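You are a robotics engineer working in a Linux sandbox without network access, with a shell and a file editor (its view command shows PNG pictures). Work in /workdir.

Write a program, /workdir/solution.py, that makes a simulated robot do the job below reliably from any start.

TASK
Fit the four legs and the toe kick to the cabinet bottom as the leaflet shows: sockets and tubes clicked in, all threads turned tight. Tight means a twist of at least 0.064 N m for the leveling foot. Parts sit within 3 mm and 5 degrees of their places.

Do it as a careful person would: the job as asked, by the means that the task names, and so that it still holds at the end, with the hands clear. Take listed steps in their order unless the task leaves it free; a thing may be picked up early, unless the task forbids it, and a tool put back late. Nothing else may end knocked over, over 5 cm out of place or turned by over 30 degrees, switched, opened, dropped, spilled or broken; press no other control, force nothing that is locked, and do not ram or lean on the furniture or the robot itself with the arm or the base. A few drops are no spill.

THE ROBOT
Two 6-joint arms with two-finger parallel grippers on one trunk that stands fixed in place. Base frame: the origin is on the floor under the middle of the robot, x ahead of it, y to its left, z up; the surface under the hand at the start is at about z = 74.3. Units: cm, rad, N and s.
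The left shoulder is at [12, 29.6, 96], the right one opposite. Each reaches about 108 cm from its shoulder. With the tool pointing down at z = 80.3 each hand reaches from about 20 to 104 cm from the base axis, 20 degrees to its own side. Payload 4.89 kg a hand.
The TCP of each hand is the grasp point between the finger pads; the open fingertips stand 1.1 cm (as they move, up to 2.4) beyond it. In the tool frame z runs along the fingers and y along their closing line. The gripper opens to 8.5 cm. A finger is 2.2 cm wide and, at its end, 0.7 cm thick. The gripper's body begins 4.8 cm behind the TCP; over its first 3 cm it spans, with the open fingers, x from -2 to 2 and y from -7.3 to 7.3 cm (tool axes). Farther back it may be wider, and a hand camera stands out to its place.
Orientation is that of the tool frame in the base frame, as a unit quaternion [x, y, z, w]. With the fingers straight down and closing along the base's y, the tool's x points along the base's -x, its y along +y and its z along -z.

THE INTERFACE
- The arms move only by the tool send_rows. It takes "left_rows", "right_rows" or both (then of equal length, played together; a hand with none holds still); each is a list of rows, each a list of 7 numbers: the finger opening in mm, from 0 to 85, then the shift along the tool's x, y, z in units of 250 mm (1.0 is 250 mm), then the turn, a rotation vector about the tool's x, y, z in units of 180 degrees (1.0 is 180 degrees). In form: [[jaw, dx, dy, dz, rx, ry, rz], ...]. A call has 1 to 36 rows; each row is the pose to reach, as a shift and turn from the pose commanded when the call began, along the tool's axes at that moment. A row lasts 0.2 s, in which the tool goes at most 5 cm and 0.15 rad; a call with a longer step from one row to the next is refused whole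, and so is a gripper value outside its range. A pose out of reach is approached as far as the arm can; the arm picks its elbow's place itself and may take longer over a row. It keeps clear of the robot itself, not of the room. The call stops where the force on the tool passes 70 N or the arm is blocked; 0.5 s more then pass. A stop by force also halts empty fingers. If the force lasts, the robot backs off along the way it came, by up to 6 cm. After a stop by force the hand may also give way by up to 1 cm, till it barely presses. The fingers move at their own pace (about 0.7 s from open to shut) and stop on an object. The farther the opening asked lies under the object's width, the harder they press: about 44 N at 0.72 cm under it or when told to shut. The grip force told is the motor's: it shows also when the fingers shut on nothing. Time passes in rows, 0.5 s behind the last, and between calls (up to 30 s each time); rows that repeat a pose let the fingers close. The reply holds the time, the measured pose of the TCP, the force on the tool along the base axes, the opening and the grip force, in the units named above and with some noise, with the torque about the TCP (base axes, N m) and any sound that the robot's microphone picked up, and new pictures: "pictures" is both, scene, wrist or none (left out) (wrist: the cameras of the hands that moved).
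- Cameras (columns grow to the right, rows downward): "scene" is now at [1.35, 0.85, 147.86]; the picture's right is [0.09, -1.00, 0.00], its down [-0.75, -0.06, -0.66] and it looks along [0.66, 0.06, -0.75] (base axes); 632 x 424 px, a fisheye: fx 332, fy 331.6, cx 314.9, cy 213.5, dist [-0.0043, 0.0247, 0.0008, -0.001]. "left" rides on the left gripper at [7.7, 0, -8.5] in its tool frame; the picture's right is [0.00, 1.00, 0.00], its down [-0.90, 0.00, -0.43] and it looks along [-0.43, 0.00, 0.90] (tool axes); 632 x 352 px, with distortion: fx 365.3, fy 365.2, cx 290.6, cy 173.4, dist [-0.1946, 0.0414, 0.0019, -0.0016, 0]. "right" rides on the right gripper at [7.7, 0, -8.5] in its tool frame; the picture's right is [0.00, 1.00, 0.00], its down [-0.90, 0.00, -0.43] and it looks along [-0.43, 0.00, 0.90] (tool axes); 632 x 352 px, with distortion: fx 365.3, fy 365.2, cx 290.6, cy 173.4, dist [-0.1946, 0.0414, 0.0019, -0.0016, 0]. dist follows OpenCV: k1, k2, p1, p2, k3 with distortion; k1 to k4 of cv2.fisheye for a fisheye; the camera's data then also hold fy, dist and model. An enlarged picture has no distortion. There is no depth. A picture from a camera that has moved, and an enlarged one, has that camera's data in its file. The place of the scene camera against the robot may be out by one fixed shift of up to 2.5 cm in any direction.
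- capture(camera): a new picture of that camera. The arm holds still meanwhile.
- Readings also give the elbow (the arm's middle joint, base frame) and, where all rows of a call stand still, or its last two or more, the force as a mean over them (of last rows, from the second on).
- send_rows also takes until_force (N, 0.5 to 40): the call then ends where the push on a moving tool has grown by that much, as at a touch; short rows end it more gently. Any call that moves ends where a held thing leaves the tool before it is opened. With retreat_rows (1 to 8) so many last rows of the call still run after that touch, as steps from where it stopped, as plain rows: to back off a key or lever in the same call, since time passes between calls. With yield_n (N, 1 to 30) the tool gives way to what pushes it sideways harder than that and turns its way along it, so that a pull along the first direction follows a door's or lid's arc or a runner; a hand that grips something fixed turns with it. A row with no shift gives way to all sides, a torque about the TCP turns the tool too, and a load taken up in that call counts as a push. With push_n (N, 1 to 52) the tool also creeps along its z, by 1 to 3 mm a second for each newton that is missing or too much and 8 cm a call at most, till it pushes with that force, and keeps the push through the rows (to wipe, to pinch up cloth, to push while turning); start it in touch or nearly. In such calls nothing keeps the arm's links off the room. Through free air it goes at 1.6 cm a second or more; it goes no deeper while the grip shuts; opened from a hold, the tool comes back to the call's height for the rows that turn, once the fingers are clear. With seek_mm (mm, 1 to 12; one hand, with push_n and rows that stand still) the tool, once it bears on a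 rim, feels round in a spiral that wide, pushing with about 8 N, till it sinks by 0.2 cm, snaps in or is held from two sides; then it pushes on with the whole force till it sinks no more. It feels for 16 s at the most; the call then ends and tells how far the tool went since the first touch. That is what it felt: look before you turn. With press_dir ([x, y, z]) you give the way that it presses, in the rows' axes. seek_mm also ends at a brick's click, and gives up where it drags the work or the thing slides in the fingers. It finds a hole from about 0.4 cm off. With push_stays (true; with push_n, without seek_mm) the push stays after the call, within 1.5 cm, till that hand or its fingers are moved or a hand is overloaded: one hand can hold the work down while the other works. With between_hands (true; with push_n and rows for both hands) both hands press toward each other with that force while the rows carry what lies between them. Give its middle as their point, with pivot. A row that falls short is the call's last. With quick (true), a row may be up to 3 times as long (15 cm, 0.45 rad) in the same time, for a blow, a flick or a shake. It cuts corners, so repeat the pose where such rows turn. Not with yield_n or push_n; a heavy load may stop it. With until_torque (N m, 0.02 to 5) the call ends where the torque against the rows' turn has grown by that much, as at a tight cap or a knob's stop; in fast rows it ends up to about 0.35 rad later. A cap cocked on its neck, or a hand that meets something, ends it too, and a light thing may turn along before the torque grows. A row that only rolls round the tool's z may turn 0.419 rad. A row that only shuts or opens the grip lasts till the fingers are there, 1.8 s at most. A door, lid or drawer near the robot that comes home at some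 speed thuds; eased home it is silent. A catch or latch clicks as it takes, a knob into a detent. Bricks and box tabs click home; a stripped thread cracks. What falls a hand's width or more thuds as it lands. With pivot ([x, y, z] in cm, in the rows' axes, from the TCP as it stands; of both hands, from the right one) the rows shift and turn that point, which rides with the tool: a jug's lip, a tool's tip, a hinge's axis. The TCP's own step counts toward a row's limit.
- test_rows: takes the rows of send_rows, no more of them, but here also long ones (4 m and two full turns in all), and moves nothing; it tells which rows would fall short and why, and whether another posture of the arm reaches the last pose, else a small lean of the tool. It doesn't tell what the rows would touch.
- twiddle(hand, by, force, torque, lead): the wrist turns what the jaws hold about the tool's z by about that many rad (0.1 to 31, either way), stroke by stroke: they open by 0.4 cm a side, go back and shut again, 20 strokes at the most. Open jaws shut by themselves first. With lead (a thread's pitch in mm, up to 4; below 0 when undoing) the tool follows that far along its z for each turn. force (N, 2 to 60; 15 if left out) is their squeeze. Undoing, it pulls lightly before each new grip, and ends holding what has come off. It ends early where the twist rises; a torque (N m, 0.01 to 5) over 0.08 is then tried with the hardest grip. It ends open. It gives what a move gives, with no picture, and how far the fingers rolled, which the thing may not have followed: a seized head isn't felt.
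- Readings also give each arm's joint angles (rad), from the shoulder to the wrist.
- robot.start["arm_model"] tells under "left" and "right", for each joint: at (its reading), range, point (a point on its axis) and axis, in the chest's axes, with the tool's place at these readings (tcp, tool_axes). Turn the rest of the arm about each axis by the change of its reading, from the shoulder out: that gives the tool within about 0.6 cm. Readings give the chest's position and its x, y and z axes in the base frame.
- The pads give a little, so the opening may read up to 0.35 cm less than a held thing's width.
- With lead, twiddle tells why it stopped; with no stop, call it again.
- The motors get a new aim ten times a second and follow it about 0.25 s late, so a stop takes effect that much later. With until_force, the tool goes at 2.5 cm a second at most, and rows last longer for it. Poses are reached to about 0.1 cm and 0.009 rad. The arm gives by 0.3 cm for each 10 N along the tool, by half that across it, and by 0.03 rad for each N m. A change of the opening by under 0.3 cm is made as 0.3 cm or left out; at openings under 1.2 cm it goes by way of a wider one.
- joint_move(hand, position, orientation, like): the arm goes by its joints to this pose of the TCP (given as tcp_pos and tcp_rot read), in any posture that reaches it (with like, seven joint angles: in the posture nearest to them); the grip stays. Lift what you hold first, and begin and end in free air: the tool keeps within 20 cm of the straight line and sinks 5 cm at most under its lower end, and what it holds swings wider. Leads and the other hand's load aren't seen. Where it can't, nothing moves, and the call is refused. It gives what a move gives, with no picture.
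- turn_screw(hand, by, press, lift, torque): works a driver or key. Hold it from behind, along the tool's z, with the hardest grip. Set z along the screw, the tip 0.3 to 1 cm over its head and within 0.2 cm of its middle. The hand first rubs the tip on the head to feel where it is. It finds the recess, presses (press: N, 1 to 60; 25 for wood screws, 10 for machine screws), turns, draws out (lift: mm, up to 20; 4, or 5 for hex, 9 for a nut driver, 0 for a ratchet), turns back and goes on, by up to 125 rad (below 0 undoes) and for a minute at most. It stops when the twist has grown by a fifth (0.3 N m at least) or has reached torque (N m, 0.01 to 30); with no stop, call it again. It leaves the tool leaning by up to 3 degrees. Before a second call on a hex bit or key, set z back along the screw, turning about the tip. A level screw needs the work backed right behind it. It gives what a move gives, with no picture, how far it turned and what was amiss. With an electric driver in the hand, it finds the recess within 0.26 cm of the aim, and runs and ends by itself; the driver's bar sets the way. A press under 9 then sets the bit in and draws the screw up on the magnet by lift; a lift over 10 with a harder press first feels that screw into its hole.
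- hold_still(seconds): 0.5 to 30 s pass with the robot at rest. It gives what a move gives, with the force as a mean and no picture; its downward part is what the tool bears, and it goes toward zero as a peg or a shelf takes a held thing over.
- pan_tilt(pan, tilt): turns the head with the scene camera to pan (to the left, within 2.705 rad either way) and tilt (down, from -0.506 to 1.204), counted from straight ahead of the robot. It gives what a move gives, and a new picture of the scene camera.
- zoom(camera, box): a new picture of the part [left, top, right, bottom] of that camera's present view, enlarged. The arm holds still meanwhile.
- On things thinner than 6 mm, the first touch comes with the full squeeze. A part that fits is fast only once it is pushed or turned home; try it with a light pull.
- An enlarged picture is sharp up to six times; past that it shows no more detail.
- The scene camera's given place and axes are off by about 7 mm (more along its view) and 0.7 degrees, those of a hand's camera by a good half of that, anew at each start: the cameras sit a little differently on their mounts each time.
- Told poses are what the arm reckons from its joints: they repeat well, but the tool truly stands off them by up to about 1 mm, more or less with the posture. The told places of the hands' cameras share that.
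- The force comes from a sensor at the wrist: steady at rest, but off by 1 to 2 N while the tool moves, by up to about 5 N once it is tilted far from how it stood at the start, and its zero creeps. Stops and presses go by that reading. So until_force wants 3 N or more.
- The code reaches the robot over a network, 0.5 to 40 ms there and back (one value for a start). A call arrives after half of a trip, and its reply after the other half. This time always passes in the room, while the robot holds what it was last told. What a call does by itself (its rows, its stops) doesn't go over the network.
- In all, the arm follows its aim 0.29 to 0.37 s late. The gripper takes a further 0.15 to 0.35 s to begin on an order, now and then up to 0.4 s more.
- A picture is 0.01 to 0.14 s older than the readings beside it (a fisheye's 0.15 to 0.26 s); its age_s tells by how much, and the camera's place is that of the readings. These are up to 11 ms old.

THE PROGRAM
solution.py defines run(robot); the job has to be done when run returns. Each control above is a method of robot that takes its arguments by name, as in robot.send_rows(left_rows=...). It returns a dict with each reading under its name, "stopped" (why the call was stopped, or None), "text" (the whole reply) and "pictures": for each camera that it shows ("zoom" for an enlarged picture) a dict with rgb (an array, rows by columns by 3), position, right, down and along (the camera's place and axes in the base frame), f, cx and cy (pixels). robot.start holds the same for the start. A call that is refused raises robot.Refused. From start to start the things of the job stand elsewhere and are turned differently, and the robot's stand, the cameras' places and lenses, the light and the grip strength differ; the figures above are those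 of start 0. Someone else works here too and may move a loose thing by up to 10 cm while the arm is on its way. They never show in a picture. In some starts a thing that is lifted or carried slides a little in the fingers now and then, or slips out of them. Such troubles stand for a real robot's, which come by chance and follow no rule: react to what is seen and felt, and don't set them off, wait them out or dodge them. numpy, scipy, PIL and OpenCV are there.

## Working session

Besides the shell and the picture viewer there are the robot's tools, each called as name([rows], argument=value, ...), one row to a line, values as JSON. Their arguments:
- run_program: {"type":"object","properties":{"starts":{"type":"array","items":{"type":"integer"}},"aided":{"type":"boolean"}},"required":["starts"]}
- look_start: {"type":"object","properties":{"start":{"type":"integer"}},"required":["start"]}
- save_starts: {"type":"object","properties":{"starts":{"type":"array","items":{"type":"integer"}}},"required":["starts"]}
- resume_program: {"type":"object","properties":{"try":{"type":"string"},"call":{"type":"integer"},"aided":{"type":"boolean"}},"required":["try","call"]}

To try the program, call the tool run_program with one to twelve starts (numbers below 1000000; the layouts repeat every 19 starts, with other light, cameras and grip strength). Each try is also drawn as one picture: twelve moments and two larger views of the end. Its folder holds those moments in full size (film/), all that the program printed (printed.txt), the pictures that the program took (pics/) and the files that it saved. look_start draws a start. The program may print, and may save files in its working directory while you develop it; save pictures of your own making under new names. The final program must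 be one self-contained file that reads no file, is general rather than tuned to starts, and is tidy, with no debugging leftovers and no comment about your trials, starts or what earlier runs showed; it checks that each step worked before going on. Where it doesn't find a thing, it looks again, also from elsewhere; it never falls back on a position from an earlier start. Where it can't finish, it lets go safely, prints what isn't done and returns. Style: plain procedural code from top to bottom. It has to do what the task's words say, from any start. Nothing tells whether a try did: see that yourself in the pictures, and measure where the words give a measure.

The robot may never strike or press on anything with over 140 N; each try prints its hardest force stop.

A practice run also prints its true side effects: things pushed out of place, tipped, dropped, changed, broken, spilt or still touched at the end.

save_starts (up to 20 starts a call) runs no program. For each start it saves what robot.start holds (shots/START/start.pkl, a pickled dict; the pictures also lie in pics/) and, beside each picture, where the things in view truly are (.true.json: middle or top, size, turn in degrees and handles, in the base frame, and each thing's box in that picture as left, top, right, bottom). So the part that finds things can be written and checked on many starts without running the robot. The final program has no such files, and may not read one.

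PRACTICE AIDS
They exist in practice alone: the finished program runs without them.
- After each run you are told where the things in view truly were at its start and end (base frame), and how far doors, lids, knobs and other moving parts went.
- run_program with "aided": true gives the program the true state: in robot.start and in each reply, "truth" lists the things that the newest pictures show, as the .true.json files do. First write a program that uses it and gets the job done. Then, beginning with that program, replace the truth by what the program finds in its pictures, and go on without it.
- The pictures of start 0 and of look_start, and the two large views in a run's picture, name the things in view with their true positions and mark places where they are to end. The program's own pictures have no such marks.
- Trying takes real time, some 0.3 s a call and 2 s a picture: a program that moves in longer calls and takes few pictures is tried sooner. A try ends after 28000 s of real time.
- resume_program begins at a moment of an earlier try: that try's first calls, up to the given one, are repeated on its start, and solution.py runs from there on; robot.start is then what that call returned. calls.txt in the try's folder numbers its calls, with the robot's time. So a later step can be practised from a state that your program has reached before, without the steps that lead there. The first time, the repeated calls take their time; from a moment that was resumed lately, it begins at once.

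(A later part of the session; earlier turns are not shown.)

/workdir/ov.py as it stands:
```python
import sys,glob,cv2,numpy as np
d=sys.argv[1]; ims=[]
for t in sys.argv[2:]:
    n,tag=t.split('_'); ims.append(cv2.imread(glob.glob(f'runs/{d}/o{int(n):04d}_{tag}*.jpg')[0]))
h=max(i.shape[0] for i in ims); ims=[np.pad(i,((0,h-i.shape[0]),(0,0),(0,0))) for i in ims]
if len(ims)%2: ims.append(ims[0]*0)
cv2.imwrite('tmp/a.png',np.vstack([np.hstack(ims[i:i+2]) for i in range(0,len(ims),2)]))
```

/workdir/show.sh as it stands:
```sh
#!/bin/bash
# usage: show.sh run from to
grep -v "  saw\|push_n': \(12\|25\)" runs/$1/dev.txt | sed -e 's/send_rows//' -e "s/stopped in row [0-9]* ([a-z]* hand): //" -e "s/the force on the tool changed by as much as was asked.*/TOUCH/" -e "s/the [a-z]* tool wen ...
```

run_program(starts=[38,39,40,41,42,43,44,45,46,47,48,49], aided=true)

```text
start 38: the program ran to its end; ended at 1182 s after 359 calls; force stops 0; side effects: none; picture: runs/025_start38/film.png
truly, at the start (base frame, cm): toe kick clip middle [56.7, -41.0, 75.2], turned 98.0 degrees; toe kick clip middle [93.8, -28.0, 75.2], turned -83.0 degrees; toe kick board middle [81.4, -31.5, 79.5], turned -90.0 degrees; leg socket middle [53.0, 26.5, 75.8], turned 173.0 degrees; leg tube middle [87.4, 52.4, 75.7], turned 60.0 degrees; leveling foot middle [52.0, -19.3, 75.7], turned -60.0 degrees; leg socket middle [63.6, 42.7, 75.8], turned 107.0 degrees; leg tube middle [62.2, 25.8, 75.7], turned 54.0 degrees; leveling foot middle [68.9, -47.4, 75.7], turned -60.0 degrees; leg socket middle [72.1, 27.9, 75.8], turned -110.0 degrees; leg tube middle [84.8, 29.0, 75.7], turned 165.0 degrees; leveling foot middle [67.6, -22.4, 76.7], turned -90.0 degrees;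 leg socket middle [74.6, 42.2, 75.8], turned -69.0 degrees; leg tube middle [89.1, 38.1, 75.7], turned 80.0 degrees; leveling foot middle [72.9, -31.9, 75.7], turned -35.0 degrees; cabinet bottom panel middle [71.5, 1.0, 75.2], turned -90.0 degrees
truly, at the end (base frame, cm): toe kick clip middle [65.0, -8.4, 79.9], turned -93.0 degrees; toe kick clip middle [65.5, 11.1, 79.9], turned -92.0 degrees; toe kick board middle [61.9, 1.5, 81.1], turned -91.0 degrees; leg socket middle [80.2, -8.9, 77.0], turned 178.0 degrees; leg tube middle [65.8, -8.5, 81.2], turned 151.0 degrees; leveling foot middle [80.2, -8.9, 85.3], turned 124.0 degrees; leg socket middle [65.8, -8.5, 77.0], turned 88.0 degrees; leg tube middle [80.8, 10.7, 81.2], turned 163.0 degrees; leveling foot middle [65.8, -8.5, 85.3], turned 167.0 degrees; leg socket middle [80.8, 10.7, 77.0], turned -92.0 degrees; leg tube middle [66.5, 11.1, 81.2], turned -156.0 degrees; leveling foot middle [66.5, 11.1, 85.3], turned 121.0 degrees; leg socket middle [66.5, 11.1, 77.0], turned -2.0 degrees; leg tube middle [80.2, -8.9, 81.2], turned 142.0 degrees; leveling foot middle [80.8, 10.7, 85.3], turned -168.0 degrees
Trouble: the socket slipped from the grip
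The legs and the toe kick are fitted.
END calls 359 time 1182.4 cpu 67 fitted 14

start 39: the program ran to its end; ended at 1069 s after 326 calls; force stops 0; side effects: none; picture: runs/025_start39/film.png
truly, at the start (base frame, cm): toe kick clip middle [60.3, -34.5, 75.2], turned 168.0 degrees; toe kick clip middle [74.0, -38.9, 75.2], turned -94.0 degrees; toe kick board middle [81.4, -21.5, 79.5], turned -90.0 degrees; leg socket middle [67.0, 34.5, 75.8], turned 85.0 degrees; leg tube middle [51.8, 22.3, 75.7], turned 145.0 degrees; leveling foot middle [52.9, -3.2, 75.7], turned 10.0 degrees; leg socket middle [55.9, 48.2, 75.8], turned 15.0 degrees; leg tube middle [78.7, 44.4, 75.7], turned -78.0 degrees; leveling foot middle [56.2, -25.6, 75.7], turned -8.0 degrees; leg socket middle [64.3, 46.9, 75.8], turned 82.0 degrees; leg tube middle [65.5, 62.5, 75.7], turned -177.0 degrees; leveling foot middle [90.7, -16.3, 75.7], turned 30.0 degrees; leg socket middle [78.4, 57.1, 75.8], turned -162.0 degrees; leg tube middle [93.7, 47.8, 75.7], turned -165.0 degrees; leveling foot middle [75.0, -11.6, 75.7], turned -1.0 degrees; cabinet bottom panel middle [71.5, 11.0, 75.2], turned -90.0 degrees
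truly, at the end (base frame, cm): toe kick clip middle [65.6, 21.1, 79.9], turned -92.0 degrees; toe kick clip middle [65.0, 1.5, 79.9], turned -92.0 degrees; toe kick board middle [62.0, 11.3, 81.1], turned -92.0 degrees; leg socket middle [80.9, 20.6, 77.0], turned 88.0 degrees; leg tube middle [80.3, 1.0, 81.2], turned -156.0 degrees; leveling foot middle [80.3, 1.0, 85.3], turned -157.0 degrees; leg socket middle [65.9, 1.5, 77.0], turned -2.0 degrees; leg tube middle [80.9, 20.6, 81.2], turned 157.0 degrees; leveling foot middle [65.9, 1.5, 85.3], turned -142.0 degrees; leg socket middle [80.3, 1.0, 77.0], turned -1.0 degrees; leg tube middle [65.9, 1.5, 81.2], turned 145.0 degrees; leveling foot middle [66.5, 21.1, 85.3], turned -118.0 degrees; leg socket middle [66.5, 21.1, 77.0], turned 178.0 degrees; leg tube middle [66.5, 21.1, 81.2], turned -178.0 degrees; leveling foot middle [80.9, 20.6, 85.3], turned -152.0 degrees
The legs and the toe kick are fitted.
END calls 326 time 1068.6 cpu 33 fitted 14

start 40: the program ran to its end; ended at 1093 s after 344 calls; force stops 0; side effects: none; picture: runs/025_start40/film.png
truly, at the start (base frame, cm): toe kick clip middle [42.3, -31.0, 75.2], turned -142.0 degrees; toe kick clip middle [63.4, -44.8, 75.2], turned 142.0 degrees; toe kick board middle [71.4, -26.5, 79.5], turned -90.0 degrees; leg socket middle [47.9, 28.3, 75.8], turned 9.0 degrees; leg tube middle [45.4, 38.7, 75.7], turned -96.0 degrees; leveling foot middle [45.7, -44.3, 75.7], turned -25.0 degrees; leg socket middle [60.9, 27.9, 75.8], turned 164.0 degrees; leg tube middle [78.8, 34.5, 75.7], turned 0.0 degrees; leveling foot middle [43.0, -20.2, 75.7], turned -98.0 degrees; leg socket middle [69.7, 34.8, 75.8], turned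 -99.0 degrees; leg tube middle [79.7, 45.3, 75.7], turned 131.0 degrees; leveling foot middle [80.7, -22.1, 75.7], turned 32.0 degrees; leg socket middle [53.9, 51.4, 75.8], turned -172.0 degrees; leg tube middle [68.8, 47.8, 75.7], turned -171.0 degrees; leveling foot middle [65.7, -26.0, 75.7], turned -165.0 degrees; cabinet bottom panel middle [61.5, 6.0, 75.2], turned -90.0 degrees
truly, at the end (base frame, cm): toe kick clip middle [55.1, -3.6, 79.9], turned -91.0 degrees; toe kick clip middle [55.7, 16.0, 79.9], turned -92.0 degrees; toe kick board middle [52.1, 6.2, 81.1], turned -92.0 degrees; leg socket middle [56.7, 15.9, 77.0], turned -2.0 degrees; leg tube middle [70.3, -4.2, 81.2], turned 152.0 degrees; leveling foot middle [70.3, -4.2, 85.3], turned -162.0 degrees; leg socket middle [71.0, 15.4, 77.0], turned 178.0 degrees; leg tube middle [56.7, 15.9, 81.2], turned -119.0 degrees; leveling foot middle [71.0, 15.4, 85.3], turned 121.0 degrees; leg socket middle [56.0, -3.7, 77.0], turned 178.0 degrees; leg tube middle [71.0, 15.4, 81.2], turned 146.0 degrees; leveling foot middle [56.7, 15.9, 85.3], turned -117.0 degrees; leg socket middle [70.3, -4.2, 77.0], turned 88.0 degrees; leg tube middle [56.0, -3.7, 81.2], turned 155.0 degrees; leveling foot middle [56.0, -3.7, 85.3], turned 39.0 degrees
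The legs and the toe kick are fitted.
END calls 344 time 1092.8 cpu 32 fitted 14

start 41: the program ran to its end; ended at 1114 s after 342 calls; force stops 0; side effects: none; picture: runs/025_start41/film.png
truly, at the start (base frame, cm): toe kick clip middle [51.4, -32.1, 75.2], turned 152.0 degrees; toe kick clip middle [69.2, -32.1, 75.2], turned -108.0 degrees; toe kick board middle [76.4, -16.5, 79.5], turned -90.0 degrees; leg socket middle [75.5, 39.3, 75.8], turned -176.0 degrees; leg tube middle [82.7, 50.5, 75.7], turned -71.0 degrees; leveling foot middle [60.1, -31.0, 75.7], turned 47.0 degrees; leg socket middle [52.3, 55.8, 75.8], turned -18.0 degrees; leg tube middle [84.9, 18.8, 75.7], turned 70.0 degrees; leveling foot middle [50.7, -19.5, 75.7], turned -173.0 degrees; leg socket middle [67.5, 55.5, 75.8], turned 121.0 degrees; leg tube middle [72.0, 67.6, 75.7], turned 115.0 degrees; leveling foot middle [87.5, -16.8, 75.7], turned -95.0 degrees; leg socket middle [67.0, 38.2, 75.8], turned 4.0 degrees; leg tube middle [55.8, 45.9, 75.7], turned -28.0 degrees; leveling foot middle [67.5, -17.9, 75.7], turned 134.0 degrees; cabinet bottom panel middle [66.5, 16.0, 75.2], turned -90.0 degrees
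truly, at the end (base frame, cm): toe kick clip middle [59.1, 7.0, 79.9], turned -95.0 degrees; toe kick clip middle [60.7, 26.6, 79.9], turned -96.0 degrees; toe kick board middle [56.6, 17.1, 81.1], turned -95.0 degrees; leg socket middle [74.4, 5.9, 77.0], turned 176.0 degrees; leg tube middle [60.1, 7.0, 81.2], turned 149.0 degrees; leveling foot middle [74.4, 5.9, 85.3], turned -109.0 degrees; leg socket middle [75.9, 25.4, 77.0], turned -95.0 degrees; leg tube middle [74.4, 5.9, 81.2], turned 145.0 degrees; leveling foot middle [75.9, 25.4, 85.3], turned 83.0 degrees; leg socket middle [60.1, 7.0, 77.0], turned 85.0 degrees; leg tube middle [61.6, 26.5, 81.2], turned 171.0 degrees; leveling foot middle [60.1, 7.0, 85.3], turned 107.0 degrees; leg socket middle [61.6, 26.5, 77.0], turned -4.0 degrees; leg tube middle [75.9, 25.4, 81.2], turned 175.0 degrees; leveling foot middle [61.6, 26.5, 85.3], turned -32.0 degrees
Trouble: the fingers met something on the way to the clip
The legs and the toe kick are fitted.
END calls 342 time 1114.1 cpu 42 fitted 14

start 42: the program ran to its end; ended at 1361 s after 432 calls; force stops 0; side effects: none; picture: runs/025_start42/film.png
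truly, at the start (base frame, cm): toe kick clip middle [79.7, -18.9, 75.2], turned 47.0 degrees; toe kick clip middle [78.9, -30.8, 75.2], turned 145.0 degrees; toe kick board middle [86.4, -16.5, 79.5], turned -90.0 degrees; leg socket middle [85.5, 44.4, 75.8], turned 4.0 degrees; leg tube middle [82.9, 37.9, 75.7], turned 1.0 degrees; leveling foot middle [78.9, -7.8, 76.5], turned 87.0 degrees; leg socket middle [71.3, 67.7, 75.8], turned -169.0 degrees; leg tube middle [70.3, 59.5, 75.7], turned 11.0 degrees; leveling foot middle [58.4, -21.9, 75.7], turned 18.0 degrees; leg socket middle [98.0, 51.7, 75.8], turned 170.0 degrees; leg tube middle [94.9, 40.2, 75.7], turned -29.0 degrees; leveling foot middle [70.0, -23.8, 75.7], turned -177.0 degrees; leg socket middle [76.8, 47.5, 75.8], turned -82.0 degrees; leg tube middle [66.1, 46.1, 75.7], turned 31.0 degrees; leveling foot middle [68.4, -37.5, 75.7], turned -67.0 degrees; cabinet bottom panel middle [76.5, 16.0, 75.2], turned -90.0 degrees
truly, at the end (base frame, cm): toe kick clip middle [70.6, 25.9, 79.9], turned -92.0 degrees; toe kick clip middle [69.9, 6.4, 79.9], turned -93.0 degrees; toe kick board middle [66.9, 16.4, 81.1], turned -92.0 degrees; leg socket middle [85.9, 25.5, 77.0], turned -2.0 degrees; leg tube middle [71.5, 26.0, 81.2], turned -154.0 degrees; leveling foot middle [71.5, 26.0, 85.3], turned -30.0 degrees; leg socket middle [85.2, 5.9, 77.0], turned 178.0 degrees; leg tube middle [70.8, 6.4, 81.2], turned 159.0 degrees; leveling foot middle [85.2, 5.9, 85.3], turned -129.0 degrees; leg socket middle [70.8, 6.4, 77.0], turned 179.0 degrees; leg tube middle [85.9, 25.5, 81.2], turned 179.0 degrees; leveling foot middle [85.9, 25.5, 85.3], turned 39.0 degrees; leg socket middle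 [71.5, 26.0, 77.0], turned -91.0 degrees; leg tube middle [85.2, 5.9, 81.2], turned 158.0 degrees; leveling foot middle [70.8, 6.4, 85.3], turned 153.0 degrees
Trouble: no foot could be taken up
Trouble: the board slipped from the grip
The legs and the toe kick are fitted.
END calls 432 time 1361.3 cpu 77 fitted 14

start 43: the program ran to its end; ended at 1074 s after 339 calls; force stops 0; side effects: none; picture: runs/025_start43/film.png
truly, at the start (base frame, cm): toe kick clip middle [47.9, -22.9, 75.2], turned -166.0 degrees; toe kick clip middle [61.4, -40.9, 75.2], turned -141.0 degrees; toe kick board middle [76.4, -21.5, 79.5], turned -90.0 degrees; leg socket middle [70.6, 63.5, 75.8], turned 79.0 degrees; leg tube middle [52.1, 37.4, 75.7], turned 29.0 degrees; leveling foot middle [50.2, -38.4, 75.7], turned -121.0 degrees; leg socket middle [65.8, 32.7, 75.8], turned 107.0 degrees; leg tube middle [84.8, 12.7, 75.7], turned 78.0 degrees; leveling foot middle [70.0, -39.3, 75.7], turned -11.0 degrees; leg socket middle [80.6, 52.8, 75.8], turned -139.0 degrees; leg tube middle [85.2, 30.3, 75.7], turned -75.0 degrees; leveling foot middle [70.2, -16.9, 75.7], turned 34.0 degrees; leg socket middle [84.6, 41.6, 75.8], turned 35.0 degrees; leg tube middle [53.3, 47.5, 75.7], turned -131.0 degrees; leveling foot middle [86.4, -27.1, 75.7], turned -175.0 degrees; cabinet bottom panel middle [66.5, 11.0, 75.2], turned -90.0 degrees
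truly, at the end (base frame, cm): toe kick clip middle [60.3, 20.7, 79.9], turned -89.0 degrees; toe kick clip middle [60.4, 1.2, 79.9], turned -89.0 degrees; toe kick board middle [57.0, 10.9, 81.1], turned -90.0 degrees; leg socket middle [61.2, 1.2, 77.0], turned 0.0 degrees; leg tube middle [61.2, 1.2, 81.2], turned -158.0 degrees; leveling foot middle [61.2, 1.2, 85.3], turned 104.0 degrees; leg socket middle [75.7, 20.7, 77.0], turned 90.0 degrees; leg tube middle [75.7, 20.7, 81.2], turned -144.0 degrees; leveling foot middle [75.6, 1.1, 85.3], turned -152.0 degrees; leg socket middle [61.3, 20.8, 77.0], turned 180.0 degrees; leg tube middle [75.6, 1.1, 81.2], turned 151.0 degrees; leveling foot middle [75.7, 20.7, 85.3], turned -118.0 degrees; leg socket middle [75.6, 1.1, 77.0], turned 1.0 degrees; leg tube middle [61.3, 20.8, 81.2], turned 169.0 degrees; leveling foot middle [61.3, 20.8, 85.3], turned 60.0 degrees
Trouble: the fingers missed the socket
The legs and the toe kick are fitted.
END calls 339 time 1074.3 cpu 38 fitted 14

start 44: the program ran to its end; ended at 1073 s after 341 calls; force stops 0; side effects: none; picture: runs/025_start44/film.png
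truly, at the start (base frame, cm): toe kick clip middle [69.8, -39.9, 75.2], turned -42.0 degrees; toe kick clip middle [95.8, -35.3, 75.2], turned -123.0 degrees; toe kick board middle [86.4, -31.5, 79.5], turned -90.0 degrees; leg socket middle [76.8, 49.5, 75.8], turned 151.0 degrees; leg tube middle [85.7, 40.3, 75.7], turned -66.0 degrees; leveling foot middle [60.0, -23.1, 75.7], turned 100.0 degrees; leg socket middle [108.6, 25.2, 75.8], turned -156.0 degrees; leg tube middle [95.7, 24.7, 75.7], turned 34.0 degrees; leveling foot middle [78.6, -21.2, 75.7], turned 27.0 degrees; leg socket middle [68.2, 22.2, 75.8], turned -166.0 degrees; leg tube middle [84.1, 29.4, 75.7], turned 56.0 degrees; leveling foot middle [93.4, -22.1, 75.7], turned 121.0 degrees; leg socket middle [74.4, 35.8, 75.8], turned 49.0 degrees; leg tube middle [63.0, 41.3, 75.7], turned 75.0 degrees; leveling foot middle [78.9, -32.4, 75.7], turned -168.0 degrees; cabinet bottom panel middle [76.5, 1.0, 75.2], turned -90.0 degrees
truly, at the end (base frame, cm): toe kick clip middle [69.6, -8.6, 79.9], turned -92.0 degrees; toe kick clip middle [70.2, 10.9, 79.9], turned -92.0 degrees; toe kick board middle [66.5, 1.3, 81.1], turned -92.0 degrees; leg socket middle [70.5, -8.6, 77.0], turned 88.0 degrees; leg tube middle [71.2, 11.0, 81.2], turned 175.0 degrees; leveling foot middle [85.6, 10.5, 85.3], turned -59.0 degrees; leg socket middle [71.2, 11.0, 77.0], turned 179.0 degrees; leg tube middle [85.6, 10.5, 81.2], turned 165.0 degrees; leveling foot middle [71.2, 11.0, 85.3], turned -112.0 degrees; leg socket middle [84.9, -9.1, 77.0], turned 178.0 degrees; leg tube middle [70.5, -8.6, 81.2], turned 145.0 degrees; leveling foot middle [70.5, -8.6, 85.3], turned -111.0 degrees; leg socket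 middle [85.6, 10.5, 77.0], turned -2.0 degrees; leg tube middle [84.9, -9.1, 81.2], turned 153.0 degrees; leveling foot middle [84.9, -9.1, 85.3], turned 34.0 degrees
The legs and the toe kick are fitted.
END calls 341 time 1072.6 cpu 35 fitted 14

start 45: the program ran to its end; ended at 1210 s after 384 calls; force stops 0; side effects: none; picture: runs/025_start45/film.png
truly, at the start (base frame, cm): toe kick clip middle [76.8, -46.0, 75.2], turned 175.0 degrees; toe kick clip middle [85.5, -34.1, 75.2], turned -164.0 degrees; toe kick board middle [91.4, -31.5, 79.5], turned -90.0 degrees; leg socket middle [73.9, 22.9, 75.8], turned 50.0 degrees; leg tube middle [85.5, 30.5, 75.7], turned 17.0 degrees; leveling foot middle [63.8, -20.6, 75.7], turned -30.0 degrees; leg socket middle [75.2, 31.9, 75.8], turned -105.0 degrees; leg tube middle [84.7, 22.9, 75.7], turned -157.0 degrees; leveling foot middle [85.2, -26.0, 75.7], turned -164.0 degrees; leg socket middle [85.7, 39.6, 75.8], turned -27.0 degrees; leg tube middle [104.6, 23.2, 75.7], turned 119.0 degrees; leveling foot middle [71.0, -18.0, 75.7], turned -175.0 degrees; leg socket middle [100.6, 47.8, 75.8], turned 168.0 degrees; leg tube middle [68.9, 44.2, 75.7], turned -128.0 degrees; leveling foot middle [64.3, -35.9, 76.5], turned 138.0 degrees; cabinet bottom panel middle [81.5, 1.0, 75.2], turned -90.0 degrees
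truly, at the end (base frame, cm): toe kick clip middle [74.8, -8.6, 79.9], turned -91.0 degrees; toe kick clip middle [75.3, 11.0, 79.9], turned -92.0 degrees; toe kick board middle [71.7, 1.3, 81.1], turned -91.0 degrees; leg socket middle [76.1, 11.0, 77.0], turned -1.0 degrees; leg tube middle [90.1, -8.9, 81.2], turned 159.0 degrees; leveling foot middle [90.1, -8.9, 85.3], turned 165.0 degrees; leg socket middle [90.1, -8.9, 77.0], turned 179.0 degrees; leg tube middle [90.5, 10.6, 81.2], turned 159.0 degrees; leveling foot middle [90.5, 10.6, 85.3], turned 66.0 degrees; leg socket middle [90.5, 10.6, 77.0], turned -91.0 degrees; leg tube middle [76.1, 11.0, 81.2], turned -155.0 degrees; leveling foot middle [76.1, 11.0, 85.3], turned -80.0 degrees; leg socket middle [75.7, -8.6, 77.0], turned 89.0 degrees; leg tube middle [75.7, -8.6, 81.2], turned 137.0 degrees; leveling foot middle [75.7, -8.6, 85.3], turned 17.0 degrees
The legs and the toe kick are fitted.
END calls 384 time 1210.2 cpu 55 fitted 14

start 46: the program ran to its end; ended at 1310 s after 403 calls; force stops 0; side effects: none; picture: runs/025_start46/film.png
truly, at the start (base frame, cm): toe kick clip middle [86.4, -36.9, 75.2], turned 109.0 degrees; toe kick clip middle [76.0, -36.3, 75.2], turned 177.0 degrees; toe kick board middle [86.4, -16.5, 79.5], turned -90.0 degrees; leg socket middle [83.4, 63.9, 75.8], turned -149.0 degrees; leg tube middle [95.7, 19.7, 75.7], turned 62.0 degrees; leveling foot middle [64.4, -7.4, 76.7], turned -90.0 degrees; leg socket middle [68.3, 49.8, 75.8], turned 76.0 degrees; leg tube middle [59.1, 31.8, 75.7], turned 60.0 degrees; leveling foot middle [66.2, -20.2, 75.7], turned 27.0 degrees; leg socket middle [68.8, 37.8, 75.8], turned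 24.0 degrees; leg tube middle [78.9, 47.8, 75.7], turned -40.0 degrees; leveling foot middle [80.3, -5.7, 75.7], turned -29.0 degrees; leg socket middle [95.1, 45.1, 75.8], turned -50.0 degrees; leg tube middle [85.1, 39.8, 75.7], turned 40.0 degrees; leveling foot middle [95.1, -6.8, 75.7], turned 125.0 degrees; cabinet bottom panel middle [76.5, 16.0, 75.2], turned -90.0 degrees
truly, at the end (base frame, cm): toe kick clip middle [70.3, 25.8, 79.9], turned -90.0 degrees; toe kick clip middle [70.2, 6.3, 79.9], turned -92.0 degrees; toe kick board middle [86.4, -16.5, 79.5], turned -90.0 degrees; leg socket middle [85.6, 25.7, 77.0], turned 180.0 degrees; leg tube middle [85.5, 6.1, 81.2], turned 161.0 degrees; leveling foot middle [71.1, 6.2, 85.3], turned 106.0 degrees; leg socket middle [85.5, 6.1, 77.0], turned 0.0 degrees; leg tube middle [71.1, 6.2, 81.2], turned 164.0 degrees; leveling foot middle [85.6, 25.7, 85.3], turned -48.0 degrees; leg socket middle [71.2, 25.8, 77.0], turned 0.0 degrees; leg tube middle [85.6, 25.7, 81.2], turned 179.0 degrees; leveling foot middle [85.5, 6.1, 85.3], turned 168.0 degrees; leg socket middle [71.1, 6.2, 77.0], turned -91.0 degrees; leg tube middle [71.2, 25.8, 81.2], turned -179.0 degrees; leveling foot middle [69.5, 19.4, 77.8], turned -91.0 degrees
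Trouble: the foot fell out of the tube
Trouble: the fingers missed the foot
Trouble: the fingers missed the foot
Trouble: the fingers missed the foot
Trouble: the fingers missed the foot
Trouble: the fingers missed the foot
Giving up, since a step failed six times. Not done: foot, toe kick.
END calls 403 time 1310.3 cpu 94 fitted 13

start 47: the program ran to its end; ended at 1207 s after 349 calls; force stops 0; side effects: none; picture: runs/025_start47/film.png
truly, at the start (base frame, cm): toe kick clip middle [65.8, -23.9, 75.2], turned 88.0 degrees; toe kick clip middle [68.6, -35.1, 75.2], turned 24.0 degrees; toe kick board middle [91.4, -16.5, 79.5], turned -90.0 degrees; leg socket middle [67.6, 63.5, 75.8], turned 99.0 degrees; leg tube middle [67.0, 40.1, 75.7], turned -10.0 degrees; leveling foot middle [69.4, -7.4, 76.7], turned -90.0 degrees; leg socket middle [69.6, 53.1, 75.8], turned -96.0 degrees; leg tube middle [77.1, 66.1, 75.7], turned -159.0 degrees; leveling foot middle [78.2, -22.7, 75.7], turned -76.0 degrees; leg socket middle [88.3, 52.4, 75.8], turned 164.0 degrees; leg tube middle [80.4, 39.6, 75.7], turned 107.0 degrees; leveling foot middle [61.8, 1.2, 75.7], turned 71.0 degrees; leg socket middle [103.1, 38.6, 75.8], turned 91.0 degrees; leg tube middle [105.6, 55.6, 75.7], turned 83.0 degrees; leveling foot middle [83.9, -10.6, 75.7], turned 64.0 degrees; cabinet bottom panel middle [81.5, 16.0, 75.2], turned -90.0 degrees
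truly, at the end (base frame, cm): toe kick clip middle [75.8, 25.6, 79.9], turned -93.0 degrees; toe kick clip middle [75.4, 6.0, 79.9], turned -92.0 degrees; toe kick board middle [72.3, 16.0, 81.1], turned -91.0 degrees; leg socket middle [91.1, 25.4, 77.0], turned 89.0 degrees; leg tube middle [91.1, 25.4, 81.2], turned 178.0 degrees; leveling foot middle [76.7, 25.6, 85.3], turned 123.0 degrees; leg socket middle [76.7, 25.6, 77.0], turned -91.0 degrees; leg tube middle [76.4, 6.0, 81.2], turned 150.0 degrees; leveling foot middle [76.4, 6.0, 85.3], turned 124.0 degrees; leg socket middle [90.8, 5.8, 77.0], turned 89.0 degrees; leg tube middle [90.8, 5.8, 81.2], turned 160.0 degrees; leveling foot middle [91.1, 25.4, 85.3], turned -82.0 degrees; leg socket middle [76.4, 6.0, 77.0], turned 89.0 degrees; leg tube middle [76.7, 25.6, 81.2], turned -178.0 degrees; leveling foot middle [90.8, 5.8, 85.3], turned -112.0 degrees
The legs and the toe kick are fitted.
END calls 349 time 1207.1 cpu 98 fitted 14

start 48: the program ran to its end; ended at 1441 s after 456 calls; force stops 0; side effects: none; picture: runs/025_start48/film.png
truly, at the start (base frame, cm): toe kick clip middle [78.8, -48.2, 75.2], turned 89.0 degrees; toe kick board middle [91.4, -36.5, 79.5], turned -90.0 degrees; leg socket middle [72.0, 21.9, 75.8], turned 11.0 degrees; leg tube middle [79.8, 23.5, 75.7], turned 77.0 degrees; leveling foot middle [69.8, -42.8, 75.7], turned 88.0 degrees; leg socket middle [75.3, 39.8, 75.8], turned 172.0 degrees; leg tube middle [84.2, 39.9, 75.7], turned -72.0 degrees; leveling foot middle [103.6, -28.4, 75.7], turned 159.0 degrees; leg socket middle [63.5, 8.2, 75.8], turned 88.0 degrees; leg tube middle [81.1, 14.2, 75.7], turned -13.0 degrees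; leveling foot middle [85.2, -25.1, 75.7], turned 19.0 degrees; leg socket middle [93.6, 17.4, 75.8], turned -55.0 degrees; leg tube middle [100.7, 21.4, 75.7], turned 70.0 degrees; leveling foot middle [72.7, -56.2, 75.7], turned 54.0 degrees
truly, at the end (base frame, cm): toe kick clip middle [69.7, 1.6, 79.9], turned -78.0 degrees; toe kick clip middle [73.8, -17.6, 79.9], turned -78.0 degrees; toe kick board middle [68.5, -8.7, 81.1], turned -78.0 degrees; leg socket middle [84.8, 4.8, 77.0], turned 12.0 degrees; leg tube middle [88.8, -14.4, 81.2], turned 162.0 degrees; leveling foot middle [88.8, -14.4, 85.3], turned -44.0 degrees; leg socket middle [74.7, -17.4, 77.0], turned 102.0 degrees; leg tube middle [70.7, 1.8, 81.2], turned 170.0 degrees; leveling foot middle [70.7, 1.8, 85.3], turned -58.0 degrees; leg socket middle [88.8, -14.4, 77.0], turned 102.0 degrees; leg tube middle [84.8, 4.8, 81.2], turned -151.0 degrees; leveling foot middle [84.8, 4.8, 85.3], turned 103.0 degrees; leg socket middle [70.7, 1.8, 77.0], turned -78.0 degrees; leg tube middle [74.7, -17.4, 81.2], turned 151.0 degrees; leveling foot middle [74.7, -17.4, 85.3], turned -82.0 degrees
Trouble: the fingers met something on the way to the tube
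Trouble: the panel is not where it was
The legs and the toe kick are fitted.
END calls 456 time 1440.6 cpu 65 fitted 14

start 49: the program ran to its end; ended at 1168 s after 360 calls; force stops 0; side effects: none; picture: runs/025_start49/film.png
truly, at the start (base frame, cm): toe kick clip middle [65.7, -28.3, 75.2], turned -80.0 degrees; toe kick board middle [76.4, -21.5, 79.5], turned -90.0 degrees; leg socket middle [79.4, 35.8, 75.8], turned 85.0 degrees; leg tube middle [56.6, 34.2, 75.7], turned 115.0 degrees; leveling foot middle [55.6, -30.1, 75.7], turned -112.0 degrees; leg socket middle [56.7, 44.9, 75.8], turned 132.0 degrees; leg tube middle [85.2, 13.8, 75.7], turned -123.0 degrees; leveling foot middle [70.2, -11.4, 75.7], turned 179.0 degrees; leg socket middle [63.4, 57.3, 75.8], turned -165.0 degrees; leg tube middle [86.1, 51.4, 75.7], turned 29.0 degrees; leveling foot middle [69.2, -38.3, 75.7], turned 162.0 degrees; leg socket middle [78.7, 60.8, 75.8], turned 92.0 degrees; leg tube middle [72.6, 48.9, 75.7], turned 86.0 degrees; leveling foot middle [58.0, -40.9, 75.7], turned 34.0 degrees; cabinet bottom panel middle [66.5, 11.0, 75.2], turned -90.0 degrees
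truly, at the end (base frame, cm): toe kick clip middle [60.5, 20.9, 79.9], turned -90.0 degrees; toe kick clip middle [60.2, 1.3, 79.9], turned -91.0 degrees; toe kick board middle [57.0, 11.0, 81.1], turned -91.0 degrees; leg socket middle [75.8, 20.7, 77.0], turned 89.0 degrees; leg tube middle [75.8, 20.7, 81.2], turned -144.0 degrees; leveling foot middle [75.8, 20.7, 85.3], turned 108.0 degrees; leg socket middle [75.5, 1.1, 77.0], turned 90.0 degrees; leg tube middle [75.5, 1.1, 81.2], turned 138.0 degrees; leveling foot middle [61.1, 1.3, 85.3], turned 22.0 degrees; leg socket middle [61.1, 1.3, 77.0], turned 179.0 degrees; leg tube middle [61.1, 1.3, 81.2], turned 143.0 degrees; leveling foot middle [75.5, 1.1, 85.3], turned 15.0 degrees; leg socket middle [61.4, 20.9, 77.0], turned 89.0 degrees; leg tube middle [61.4, 20.9, 81.2], turned 153.0 degrees; leveling foot middle [61.4, 20.9, 85.3], turned -87.0 degrees
Trouble: the tube slipped from the grip
Trouble: the tube slipped from the grip
The legs and the toe kick are fitted.
END calls 360 time 1167.5 cpu 47 fitted 14
```

```bash
cd /workdir && grep -n "PRINT" runs/025_start46/dev.txt | cut -c1-100; grep -h "out of reach" runs/025*/dev.txt | cut -c1-260 | head -20; N=$(grep "fell out" runs/025_start46/dev.txt | sed 's/\[\([0-9]*\).*/\1/'); ./show.sh 025_start46 $((N-28)) $((N+36))
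```

```text
246:[340 t1133] PRINT Trouble: the foot fell out of the tube
256:[353 t1168] PRINT Trouble: the fingers missed the foot
266:[364 t1200] PRINT Trouble: the fingers missed the foot
276:[376 t1235] PRINT Trouble: the fingers missed the foot
287:[388 t1269] PRINT Trouble: the fingers missed the foot
297:[400 t1302] PRINT Trouble: the fingers missed the foot
298:[400 t1302] PRINT Giving up, since a step failed six times. Not done: foot, toe kick.
300:[403 t1310] PRINT END calls 403 time 1310.3 cpu 94 fitted 13
[316 t985] twiddle r {'hand': 'right', 'by': 25, 'torque': 0.11, 'lead': 4} [71.44 25.85 88.29] F [-0.1, -0.6, -0.5] T [0.08, -0.02, 0.01] w 7.41 ['fingers rolled: 0.349', 'strokes: 2', 'stopped: the twist at t
[319 t990] r {'until_force': 4} [70.74 25.41 90.94] F [0.1, -0.5, 1.1] T [0.04, -0.01, 0.02] w 2.65 ["TOUCH
[320 t991] felt height 12.29
[324 t1014] twiddle r {'hand': 'right', 'by': -2, 'torque': 0.2, 'lead': -4} [71.16 25.93 88.55] F [0.3, 0.1, -0.1] T [-0.01, 0.05, 0.01] w 7.34 ['fingers rolled: -0.576', 'strokes: 2', 'stopped: the twist at t
[325 t1029] twiddle r {'hand': 'right', 'by': 25, 'torque': 0.11, 'lead': 4} [71.32 25.92 88.57] F [0.0, -1.0, -0.6] T [0.14, 0.01, 0.02] w 7.34 ['fingers rolled: 0.349', 'strokes: 2', 'stopped: the twist at th
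[328 t1035] r {'until_force': 4} [70.75 25.28 90.88] F [0.0, -0.2, 0.4] T [0.04, -0.03, 0.02] w 2.55 ["TOUCH
[329 t1036] felt height 12.30
[332 t1094] twiddle r {'hand': 'right', 'by': -2, 'torque': 0.2, 'lead': -4} [71.12 25.96 89.48] F [0.6, -1.0, -1.5] T [0.15, 0.05, 0.02] w 5.07 ['fingers rolled: -2.007', 'strokes: 8', 'stopped: it has come of
[333 t1118] twiddle r {'hand': 'right', 'by': 25, 'torque': 0.11, 'lead': 4} [71.06 25.86 89.04] F [0.4, -0.3, -0.6] T [0.04, 0.06, 0.02] w 0.0 ['fingers rolled: 3.491', 'strokes: 2', 'stopped: the grip shut on
[334 t1120] twiddle r {'hand': 'right', 'by': 25, 'torque': 0.11, 'lead': 4} [71.06 25.86 89.04] F [0.1, 0.0, -0.5] T [0.0, 0.01, 0.01] w 0.0 ['fingers rolled: 0.0', 'strokes: 0', 'stopped: the jaws are shut, a
[335 t1122] twiddle r {'hand': 'right', 'by': 25, 'torque': 0.11, 'lead': 4} [71.06 25.86 89.04] F [0.0, -0.2, -0.6] T [0.03, -0.01, 0.01] w 0.0 ['fingers rolled: 0.0', 'strokes: 0', 'stopped: the jaws are shut
[338 t1129] r {'until_force': 4} [71.06 25.55 89.13] F [0.5, -0.6, -0.4] T [0.08, 0.07, 0.04] w 2.58 []
[339 t1132] r {'until_force': 4} [71.11 25.66 88.08] F [-0.2, 0.1, 0.4] T [0.0, 0.01, 0.02] w 2.58 ["TOUCH
[340 t1133] felt height 9.43
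[340 t1133] PRINT Trouble: the foot fell out of the tube
[341 t1135] r {'until_force': 15} [70.31 24.86 95.05] F [0.1, 0.3, -0.4] T [-0.04, 0.01, -0.01] w 2.58 []
[346 t1142] survey [76.35 15.95 75.2 ] tilt0 f
[346 t1142] ======== install foot (-5.2, 9.8) cpu 44
[346 t1142] plan ('foot', (-5.2, 9.8)) left 18.6 STAGE [69.16 19.39 77.81] None grasp tilt 3.14
[349 t1155] plan ('foot', (-5.2, 9.8)) left 18.6 STAGE [69.05 19.51 77.82] left grasp tilt 3.14
[351 t1164] l {'until_force': 7} [69.03 19.49 79.6 ] F [-0.5, 0.5, 0.9] T [-0.1, -0.04, 0.02] w 6.73 []
[353 t1168] PRINT Trouble: the fingers missed the foot
[354 t1171] l {'until_force': 15} [69.03 19.51 83.55] F [-0.6, 0.2, 0.7] T [-0.03, -0.07, 0.0] w 6.66 []
[358 t1175] survey [76.36 15.98 75.21] tilt0 f
[358 t1175] ======== install foot (-5.2, 9.8) cpu 54
[358 t1175] plan ('foot', (-5.2, 9.8)) left 18.6 STAGE [69.21 19.43 77.82] None grasp tilt 3.14
[360 t1187] plan ('foot', (-5.2, 9.8)) left 18.7 STAGE [69.15 19.44 77.82] left grasp tilt 3.14
[362 t1196] l {'until_force': 7} [69.16 19.45 79.57] F [-0.6, 0.2, 1.2] T [-0.03, -0.07, 0.04] w 6.63 []
[364 t1200] PRINT Trouble: the fingers missed the foot
[365 t1203] l {'until_force': 15} [69.18 19.41 83.62] F [-0.5, 0.2, 0.6] T [-0.04, -0.02, 0.02] w 6.63 []
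[369 t1207] survey [76.36 15.98 75.21] tilt0 f
[369 t1207] ======== install foot (-5.2, 9.8) cpu 66
[369 t1207] plan ('foot', (-5.2, 9.8)) right 18.7 STAGE [69.3 19.31 77.82] None grasp tilt 2.69
[372 t1221] plan ('foot', (-5.2, 9.8)) right 18.7 STAGE [69.24 19.35 77.82] right grasp tilt 2.69
[374 t1230] r {'until_force': 7} [68.98 19. 79.79] F [1.8, -0.6, -0.9] T [0.11, 0.19, 0.13] w 6.63 []
[376 t1235] PRINT Trouble: the fingers missed the foot
```

```bash
cd /workdir && grep -n "PRINT" runs/025_start48/dev.txt | cut -c1-100; grep "panel share\|survey" runs/025_start48/dev.txt | cut -c1-140
```

```text
141:[201 t414] PRINT Trouble: the fingers met something on the way to the tube
261:[361 t1059] PRINT Trouble: the panel is not where it was
324:[456 t1441] PRINT The legs and the toe kick are fitted.
325:[456 t1441] PRINT END calls 456 time 1440.6 cpu 65 fitted 14
[35 t63] survey [81.51 -3.91 75.21] tilt0 cffffsssstttt
[43 t90] panel share 0.97 moved [-0.06  0.1  -0.01] -0.0007 [81.45 -3.81 75.21] err[-0.05  0.19  0.01] tilt0/0 yaw-0.1/-90.0
[63 t129] panel share 0.94 moved [ 0.19 -0.18  0.  ] 0.0029 [81.63 -3.99 75.21] err[0.13 0.01 0.01] tilt0/0 yaw0.1/-90.0
[83 t165] panel share 0.71 moved [ 0.03 -0.02 -0.  ] -0.0009 [81.67 -4.   75.21] err[ 0.17 -0.    0.01] tilt0/0 yaw0.0/-90.0
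[100 t197] panel share 0.84 moved [ 0.06  0.02 -0.  ] -0.0008 [81.73 -3.98 75.21] err[0.23 0.02 0.01] tilt0/0 yaw-0.0/-90.0
[118 t237] panel share 0.83 moved [-0.07 -0.09  0.  ] 0.0004 [81.66 -4.07 75.21] err[ 0.16 -0.07  0.01] tilt0/0 yaw0.0/-90.0
[141 t289] panel share 0.85 moved [-0.18  0.28 -0.  ] -0.0004 [81.48 -3.79 75.21] err[-0.02  0.21  0.01] tilt0/0 yaw0.0/-90.0
[166 t344] panel share 0.79 moved [ 0.18 -0.22  0.  ] 0.0017 [81.66 -4.01 75.21] err[ 0.16 -0.01  0.01] tilt0/0 yaw0.1/-90.0
[207 t424] survey [79.55 -7.8  75.21] tilt0 cffffst
[228 t479] panel share 0.73 moved [ 0.06 -0.07  0.02] 0.0024 [79.62 -7.87 75.23] err[0.12 0.03 0.03] tilt0/0 yaw8.3/-82.0
[250 t527] panel share 0.75 moved [-0.06  0.2  -0.01] -0.0021 [79.55 -7.67 75.23] err[0.05 0.23 0.03] tilt0/0 yaw8.1/-82.0
[290 t608] panel share 0.72 moved [ 0.   -0.07 -0.  ] 0.0005 [79.55 -7.75 75.22] err[0.05 0.15 0.02] tilt0/0 yaw8.2/-82.0
[307 t647] panel share 0.85 moved [-0.03  0.05 -0.  ] -0.0003 [79.53 -7.7  75.22] err[0.03 0.2  0.02] tilt0/0 yaw8.2/-82.0
[331 t799] panel share 0.73 moved [-0.02  0.07 -0.  ] -0.0149 [79.5  -7.62 75.22] err[0.   0.28 0.02] tilt0/0 yaw7.3/-83.0
[373 t1076] survey [77.84 -6.64 75.22] tilt0 ffs
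[381 t1097] panel share 0.54 moved [-0.01  0.11 -0.01] 0.0009 [77.83 -6.53 75.21] err[0.03 0.17 0.01] tilt0/0 yaw12.8/-77.0
[415 t1264] panel share 0.76 moved [ 0.17 -0.16  0.  ] -0.0017 [77.99 -6.68 75.21] err[0.19 0.02 0.01] tilt0/0 yaw12.7/-77.0
[434 t1395] panel share 0.54 moved [-0.18  0.13 -0.  ] -0.0159 [77.81 -6.55 75.21] err[0.01 0.15 0.01] tilt0/0 yaw11.8/-78.0
[436 t1398] panel share 0.61 moved [-0.06 -0.   -0.  ] 0.0026 [77.75 -6.56 75.21] err[-0.05  0.14  0.01] tilt0/0 yaw11.9/-78.0
[456 t1441] panel share 0.61 moved [ 0.04 -0.07  0.  ] -0.0017 [77.79 -6.63 75.22] tilt0
```

```bash
cd /workdir && ./show.sh 025_start46 290 316; grep "^\[3\(16\|24\|25\|32\|33\) " runs/025_start46/dev.txt | cut -c130-460; echo; ./show.sh 025_start48 178 228; python3 ov.py 025_start46 349_parts
```

```text
[291 t896] twiddle l {'hand': 'left', 'by': 25, 'torque': 0.11, 'lead': 4} [71.19 6.4 87.28] F [-1.0, 0.3, 0.1] T [-0.05, -0.13, 0.03] w 7.34 ['fingers rolled: 18.151', 'strokes: 7']
[292 t922] twiddle l {'hand': 'left', 'by': 25, 'torque': 0.11, 'lead': 4} [71.14 6.38 87.2 ] F [-0.7, 0.4, 0.3] T [-0.05, -0.1, 0.01] w 7.28 ['fingers rolled: 2.217', 'strokes: 3', 'stopped: the twist at the w
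[295 t928] l {'until_force': 4} [71.22 6.32 89.48] F [-0.8, 0.2, 1.0] T [-0.03, -0.09, 0.01] w 2.65 ["TOUCH
[296 t929] felt height 11.01
[296 t929] ======== install foot (-5.2, 9.8) cpu 39
[301 t941] plan ('foot', (-5.2, 9.8)) right 3.7 [95.07 -6.75 75.71] right grasp tilt 0.20
[303 t947] r {'until_force': 7} [94.97 -6.86 77.55] F [0.1, -0.6, -0.4] T [0.09, 0.02, 0.03] w 6.63 []
[304 t949] picked [94.96 -6.86 77.58] w 5.07
[306 t953] held foot share 0.99 moved [-0.07 0.02 -0.03] [-0. -0. -3.1] [71.81 19.43 93.25] err[ 0.01 0.03 -0.05] tilt6/6 yaw-18.0/114.0
[306 t953] panel share 0.71 moved [-0.05 -0.01 -0. ] -0.0067 [76.42 16.11 75.2 ] err[ 0.02 0.01 -0. ] tilt0/0 yaw-0.9/-91.0
[310 t960] r {'until_force': 7} [71.29 25.81 88.54] F [-0.1, -0.7, -0.3] T [0.04, 0.06, 0.04] w 5.07 ["TOUCH
[310 t960] entered: off goal [-0.05 -0.03 1.37]
[311 t962] r {'push_n': 4} [71.19 25.91 88.49] F [1.0, 0.0, 4.9] T [-0.08, 0.04, 0.02] w 5.07 []
[311 t962] let go at [-5.08 9.87 8.77]
[316 t985] twiddle r {'hand': 'right', 'by': 25, 'torque': 0.11, 'lead': 4} [71.44 25.85 88.29] F [-0.1, -0.6, -0.5] T [0.08, -0.02, 0.01] w 7.41 ['fingers rolled: 0.349', 'strokes: 2', 'stopped: the twist at t
 -0.02, 0.01] w 7.41 ['fingers rolled: 0.349', 'strokes: 2', 'stopped: the twist at the wrist rose to the torque asked for']
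 0.05, 0.01] w 7.34 ['fingers rolled: -0.576', 'strokes: 2', 'stopped: the twist at the wrist rose to the torque asked for']
 0.01, 0.02] w 7.34 ['fingers rolled: 0.349', 'strokes: 2', 'stopped: the twist at the wrist rose to the torque asked for']
 0.05, 0.02] w 5.07 ['fingers rolled: -2.007', 'strokes: 8', 'stopped: it has come off its thread and is still held']
 0.06, 0.02] w 0.0 ['fingers rolled: 3.491', 'strokes: 2', 'stopped: the grip shut on nothing']

[179 t367] ======== install tube (-5.2, 9.8) cpu 25
[179 t367] plan ('tube', (-5.2, 9.8)) left 4.7 STAGE [84.35 40. 75.71] None grasp tilt 1.65
[182 t375] plan ('tube', (-5.2, 9.8)) left 4.7 STAGE [84.28 39.9 75.7 ] left grasp tilt 1.65
[184 t380] l {'until_force': 7} [83.91 41.07 76.72] F [-0.2, -0.5, 0.3] T [0.06, -0.04, 0.01] w 5.06 []
[185 t382] picked [83.88 40.99 76.73] w 3.36
[187 t383] held tube share 1.00 moved [-0.13 0.04 -0.06] [-0.1 0. 0.7] [84.31 39.84 80.6 ] err[ 0.11 -0.06 -0.1 ] tilt90/90 yaw9.7/-135.0
[192 t392] l {'until_force': 3.5} [73.57 -3.59 80.2 ] F [-0.5, -1.0, 1.1] T [0.16, -0.06, 0.01] w 3.36 ["TOUCH
[192 t392] let go at [-3.29 -2.3 2.92]
[194 t395] plan ('tube', (-5.2, 9.8)) right 1.1 [74.66 -4.16 79.04] None grasp tilt 0.90
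[199 t408] plan ('tube', (-5.2, 9.8)) right 1.1 [74.4 -3.86 77.81] right grasp tilt 0.90
[201 t414] r {'until_force': 7} [72.63 -2.88 80.67] F [1.9, -1.6, 1.3] T [0.16, 0.06, 0.03] w 5.06 ["TOUCH
[201 t414] PRINT Trouble: the fingers met something on the way to the tube
[202 t416] r {'until_force': 15} [72.5 -2.88 84.68] F [0.5, -0.4, 0.3] T [0.09, 0.08, 0.0] w 5.06 []
[207 t424] survey [79.55 -7.8 75.21] tilt0 cffffst
[207 t424] ======== install tube (-5.2, 9.8) cpu 31
[207 t424] plan ('tube', (-5.2, 9.8)) right 6.0 STAGE [74.53 -3.74 77.81] None grasp tilt 1.80
[209 t434] plan ('tube', (-5.2, 9.8)) right 6.0 STAGE [74.45 -3.89 77.81] right grasp tilt 1.80
[211 t440] r {'until_force': 7} [75.85 -4.59 79.7 ] F [-0.9, 0.8, 0.1] T [-0.11, -0.14, 0.0] w 5.06 []
[212 t441] picked [75.85 -4.59 79.71] w 3.33
[214 t443] held tube share 0.71 moved [-0.35 0.04 -0.08] [-0.1 6.1 -3. ] [74.52 -3.89 82.82] err[ 0.02 0.11 -0.08] tilt84/84 yaw-52.3/33.0
[216 t449] r {'until_force': 3.5} [73.78 -8.21 79.6 ] F [-1.2, 0.0, 0.5] T [0.01, -0.17, 0.01] w 3.33 ["TOUCH
[216 t449] let go at [-3.2 1.19 1.54]
[218 t452] plan ('tube', (-5.2, 9.8)) left 1.0 [72.63 -8.75 77.66] None grasp tilt 0.90
[222 t464] plan ('tube', (-5.2, 9.8)) left 1.0 [72.8 -9.21 77.8 ] left grasp tilt 0.90
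[224 t471] l {'until_force': 7} [ 70.92 -10.26 78.94] F [2.9, 0.0, -0.8] T [0.02, 0.24, 0.05] w 5.06 []
[225 t472] picked [ 70.93 -10.25 78.95] w 3.39
[228 t479] held tube share 0.82 moved [-0.06 -0.03 0.05] [-0. -0. 3.5] [68.31 -2.78 86.45] err[0.11 0.02 0.05] tilt43/43 yaw169.7/168.0
[228 t479] panel share 0.73 moved [ 0.06 -0.07 0.02] 0.0024 [79.62 -7.87 75.23] err[0.12 0.03 0.03] tilt0/0 yaw8.3/-82.0
```

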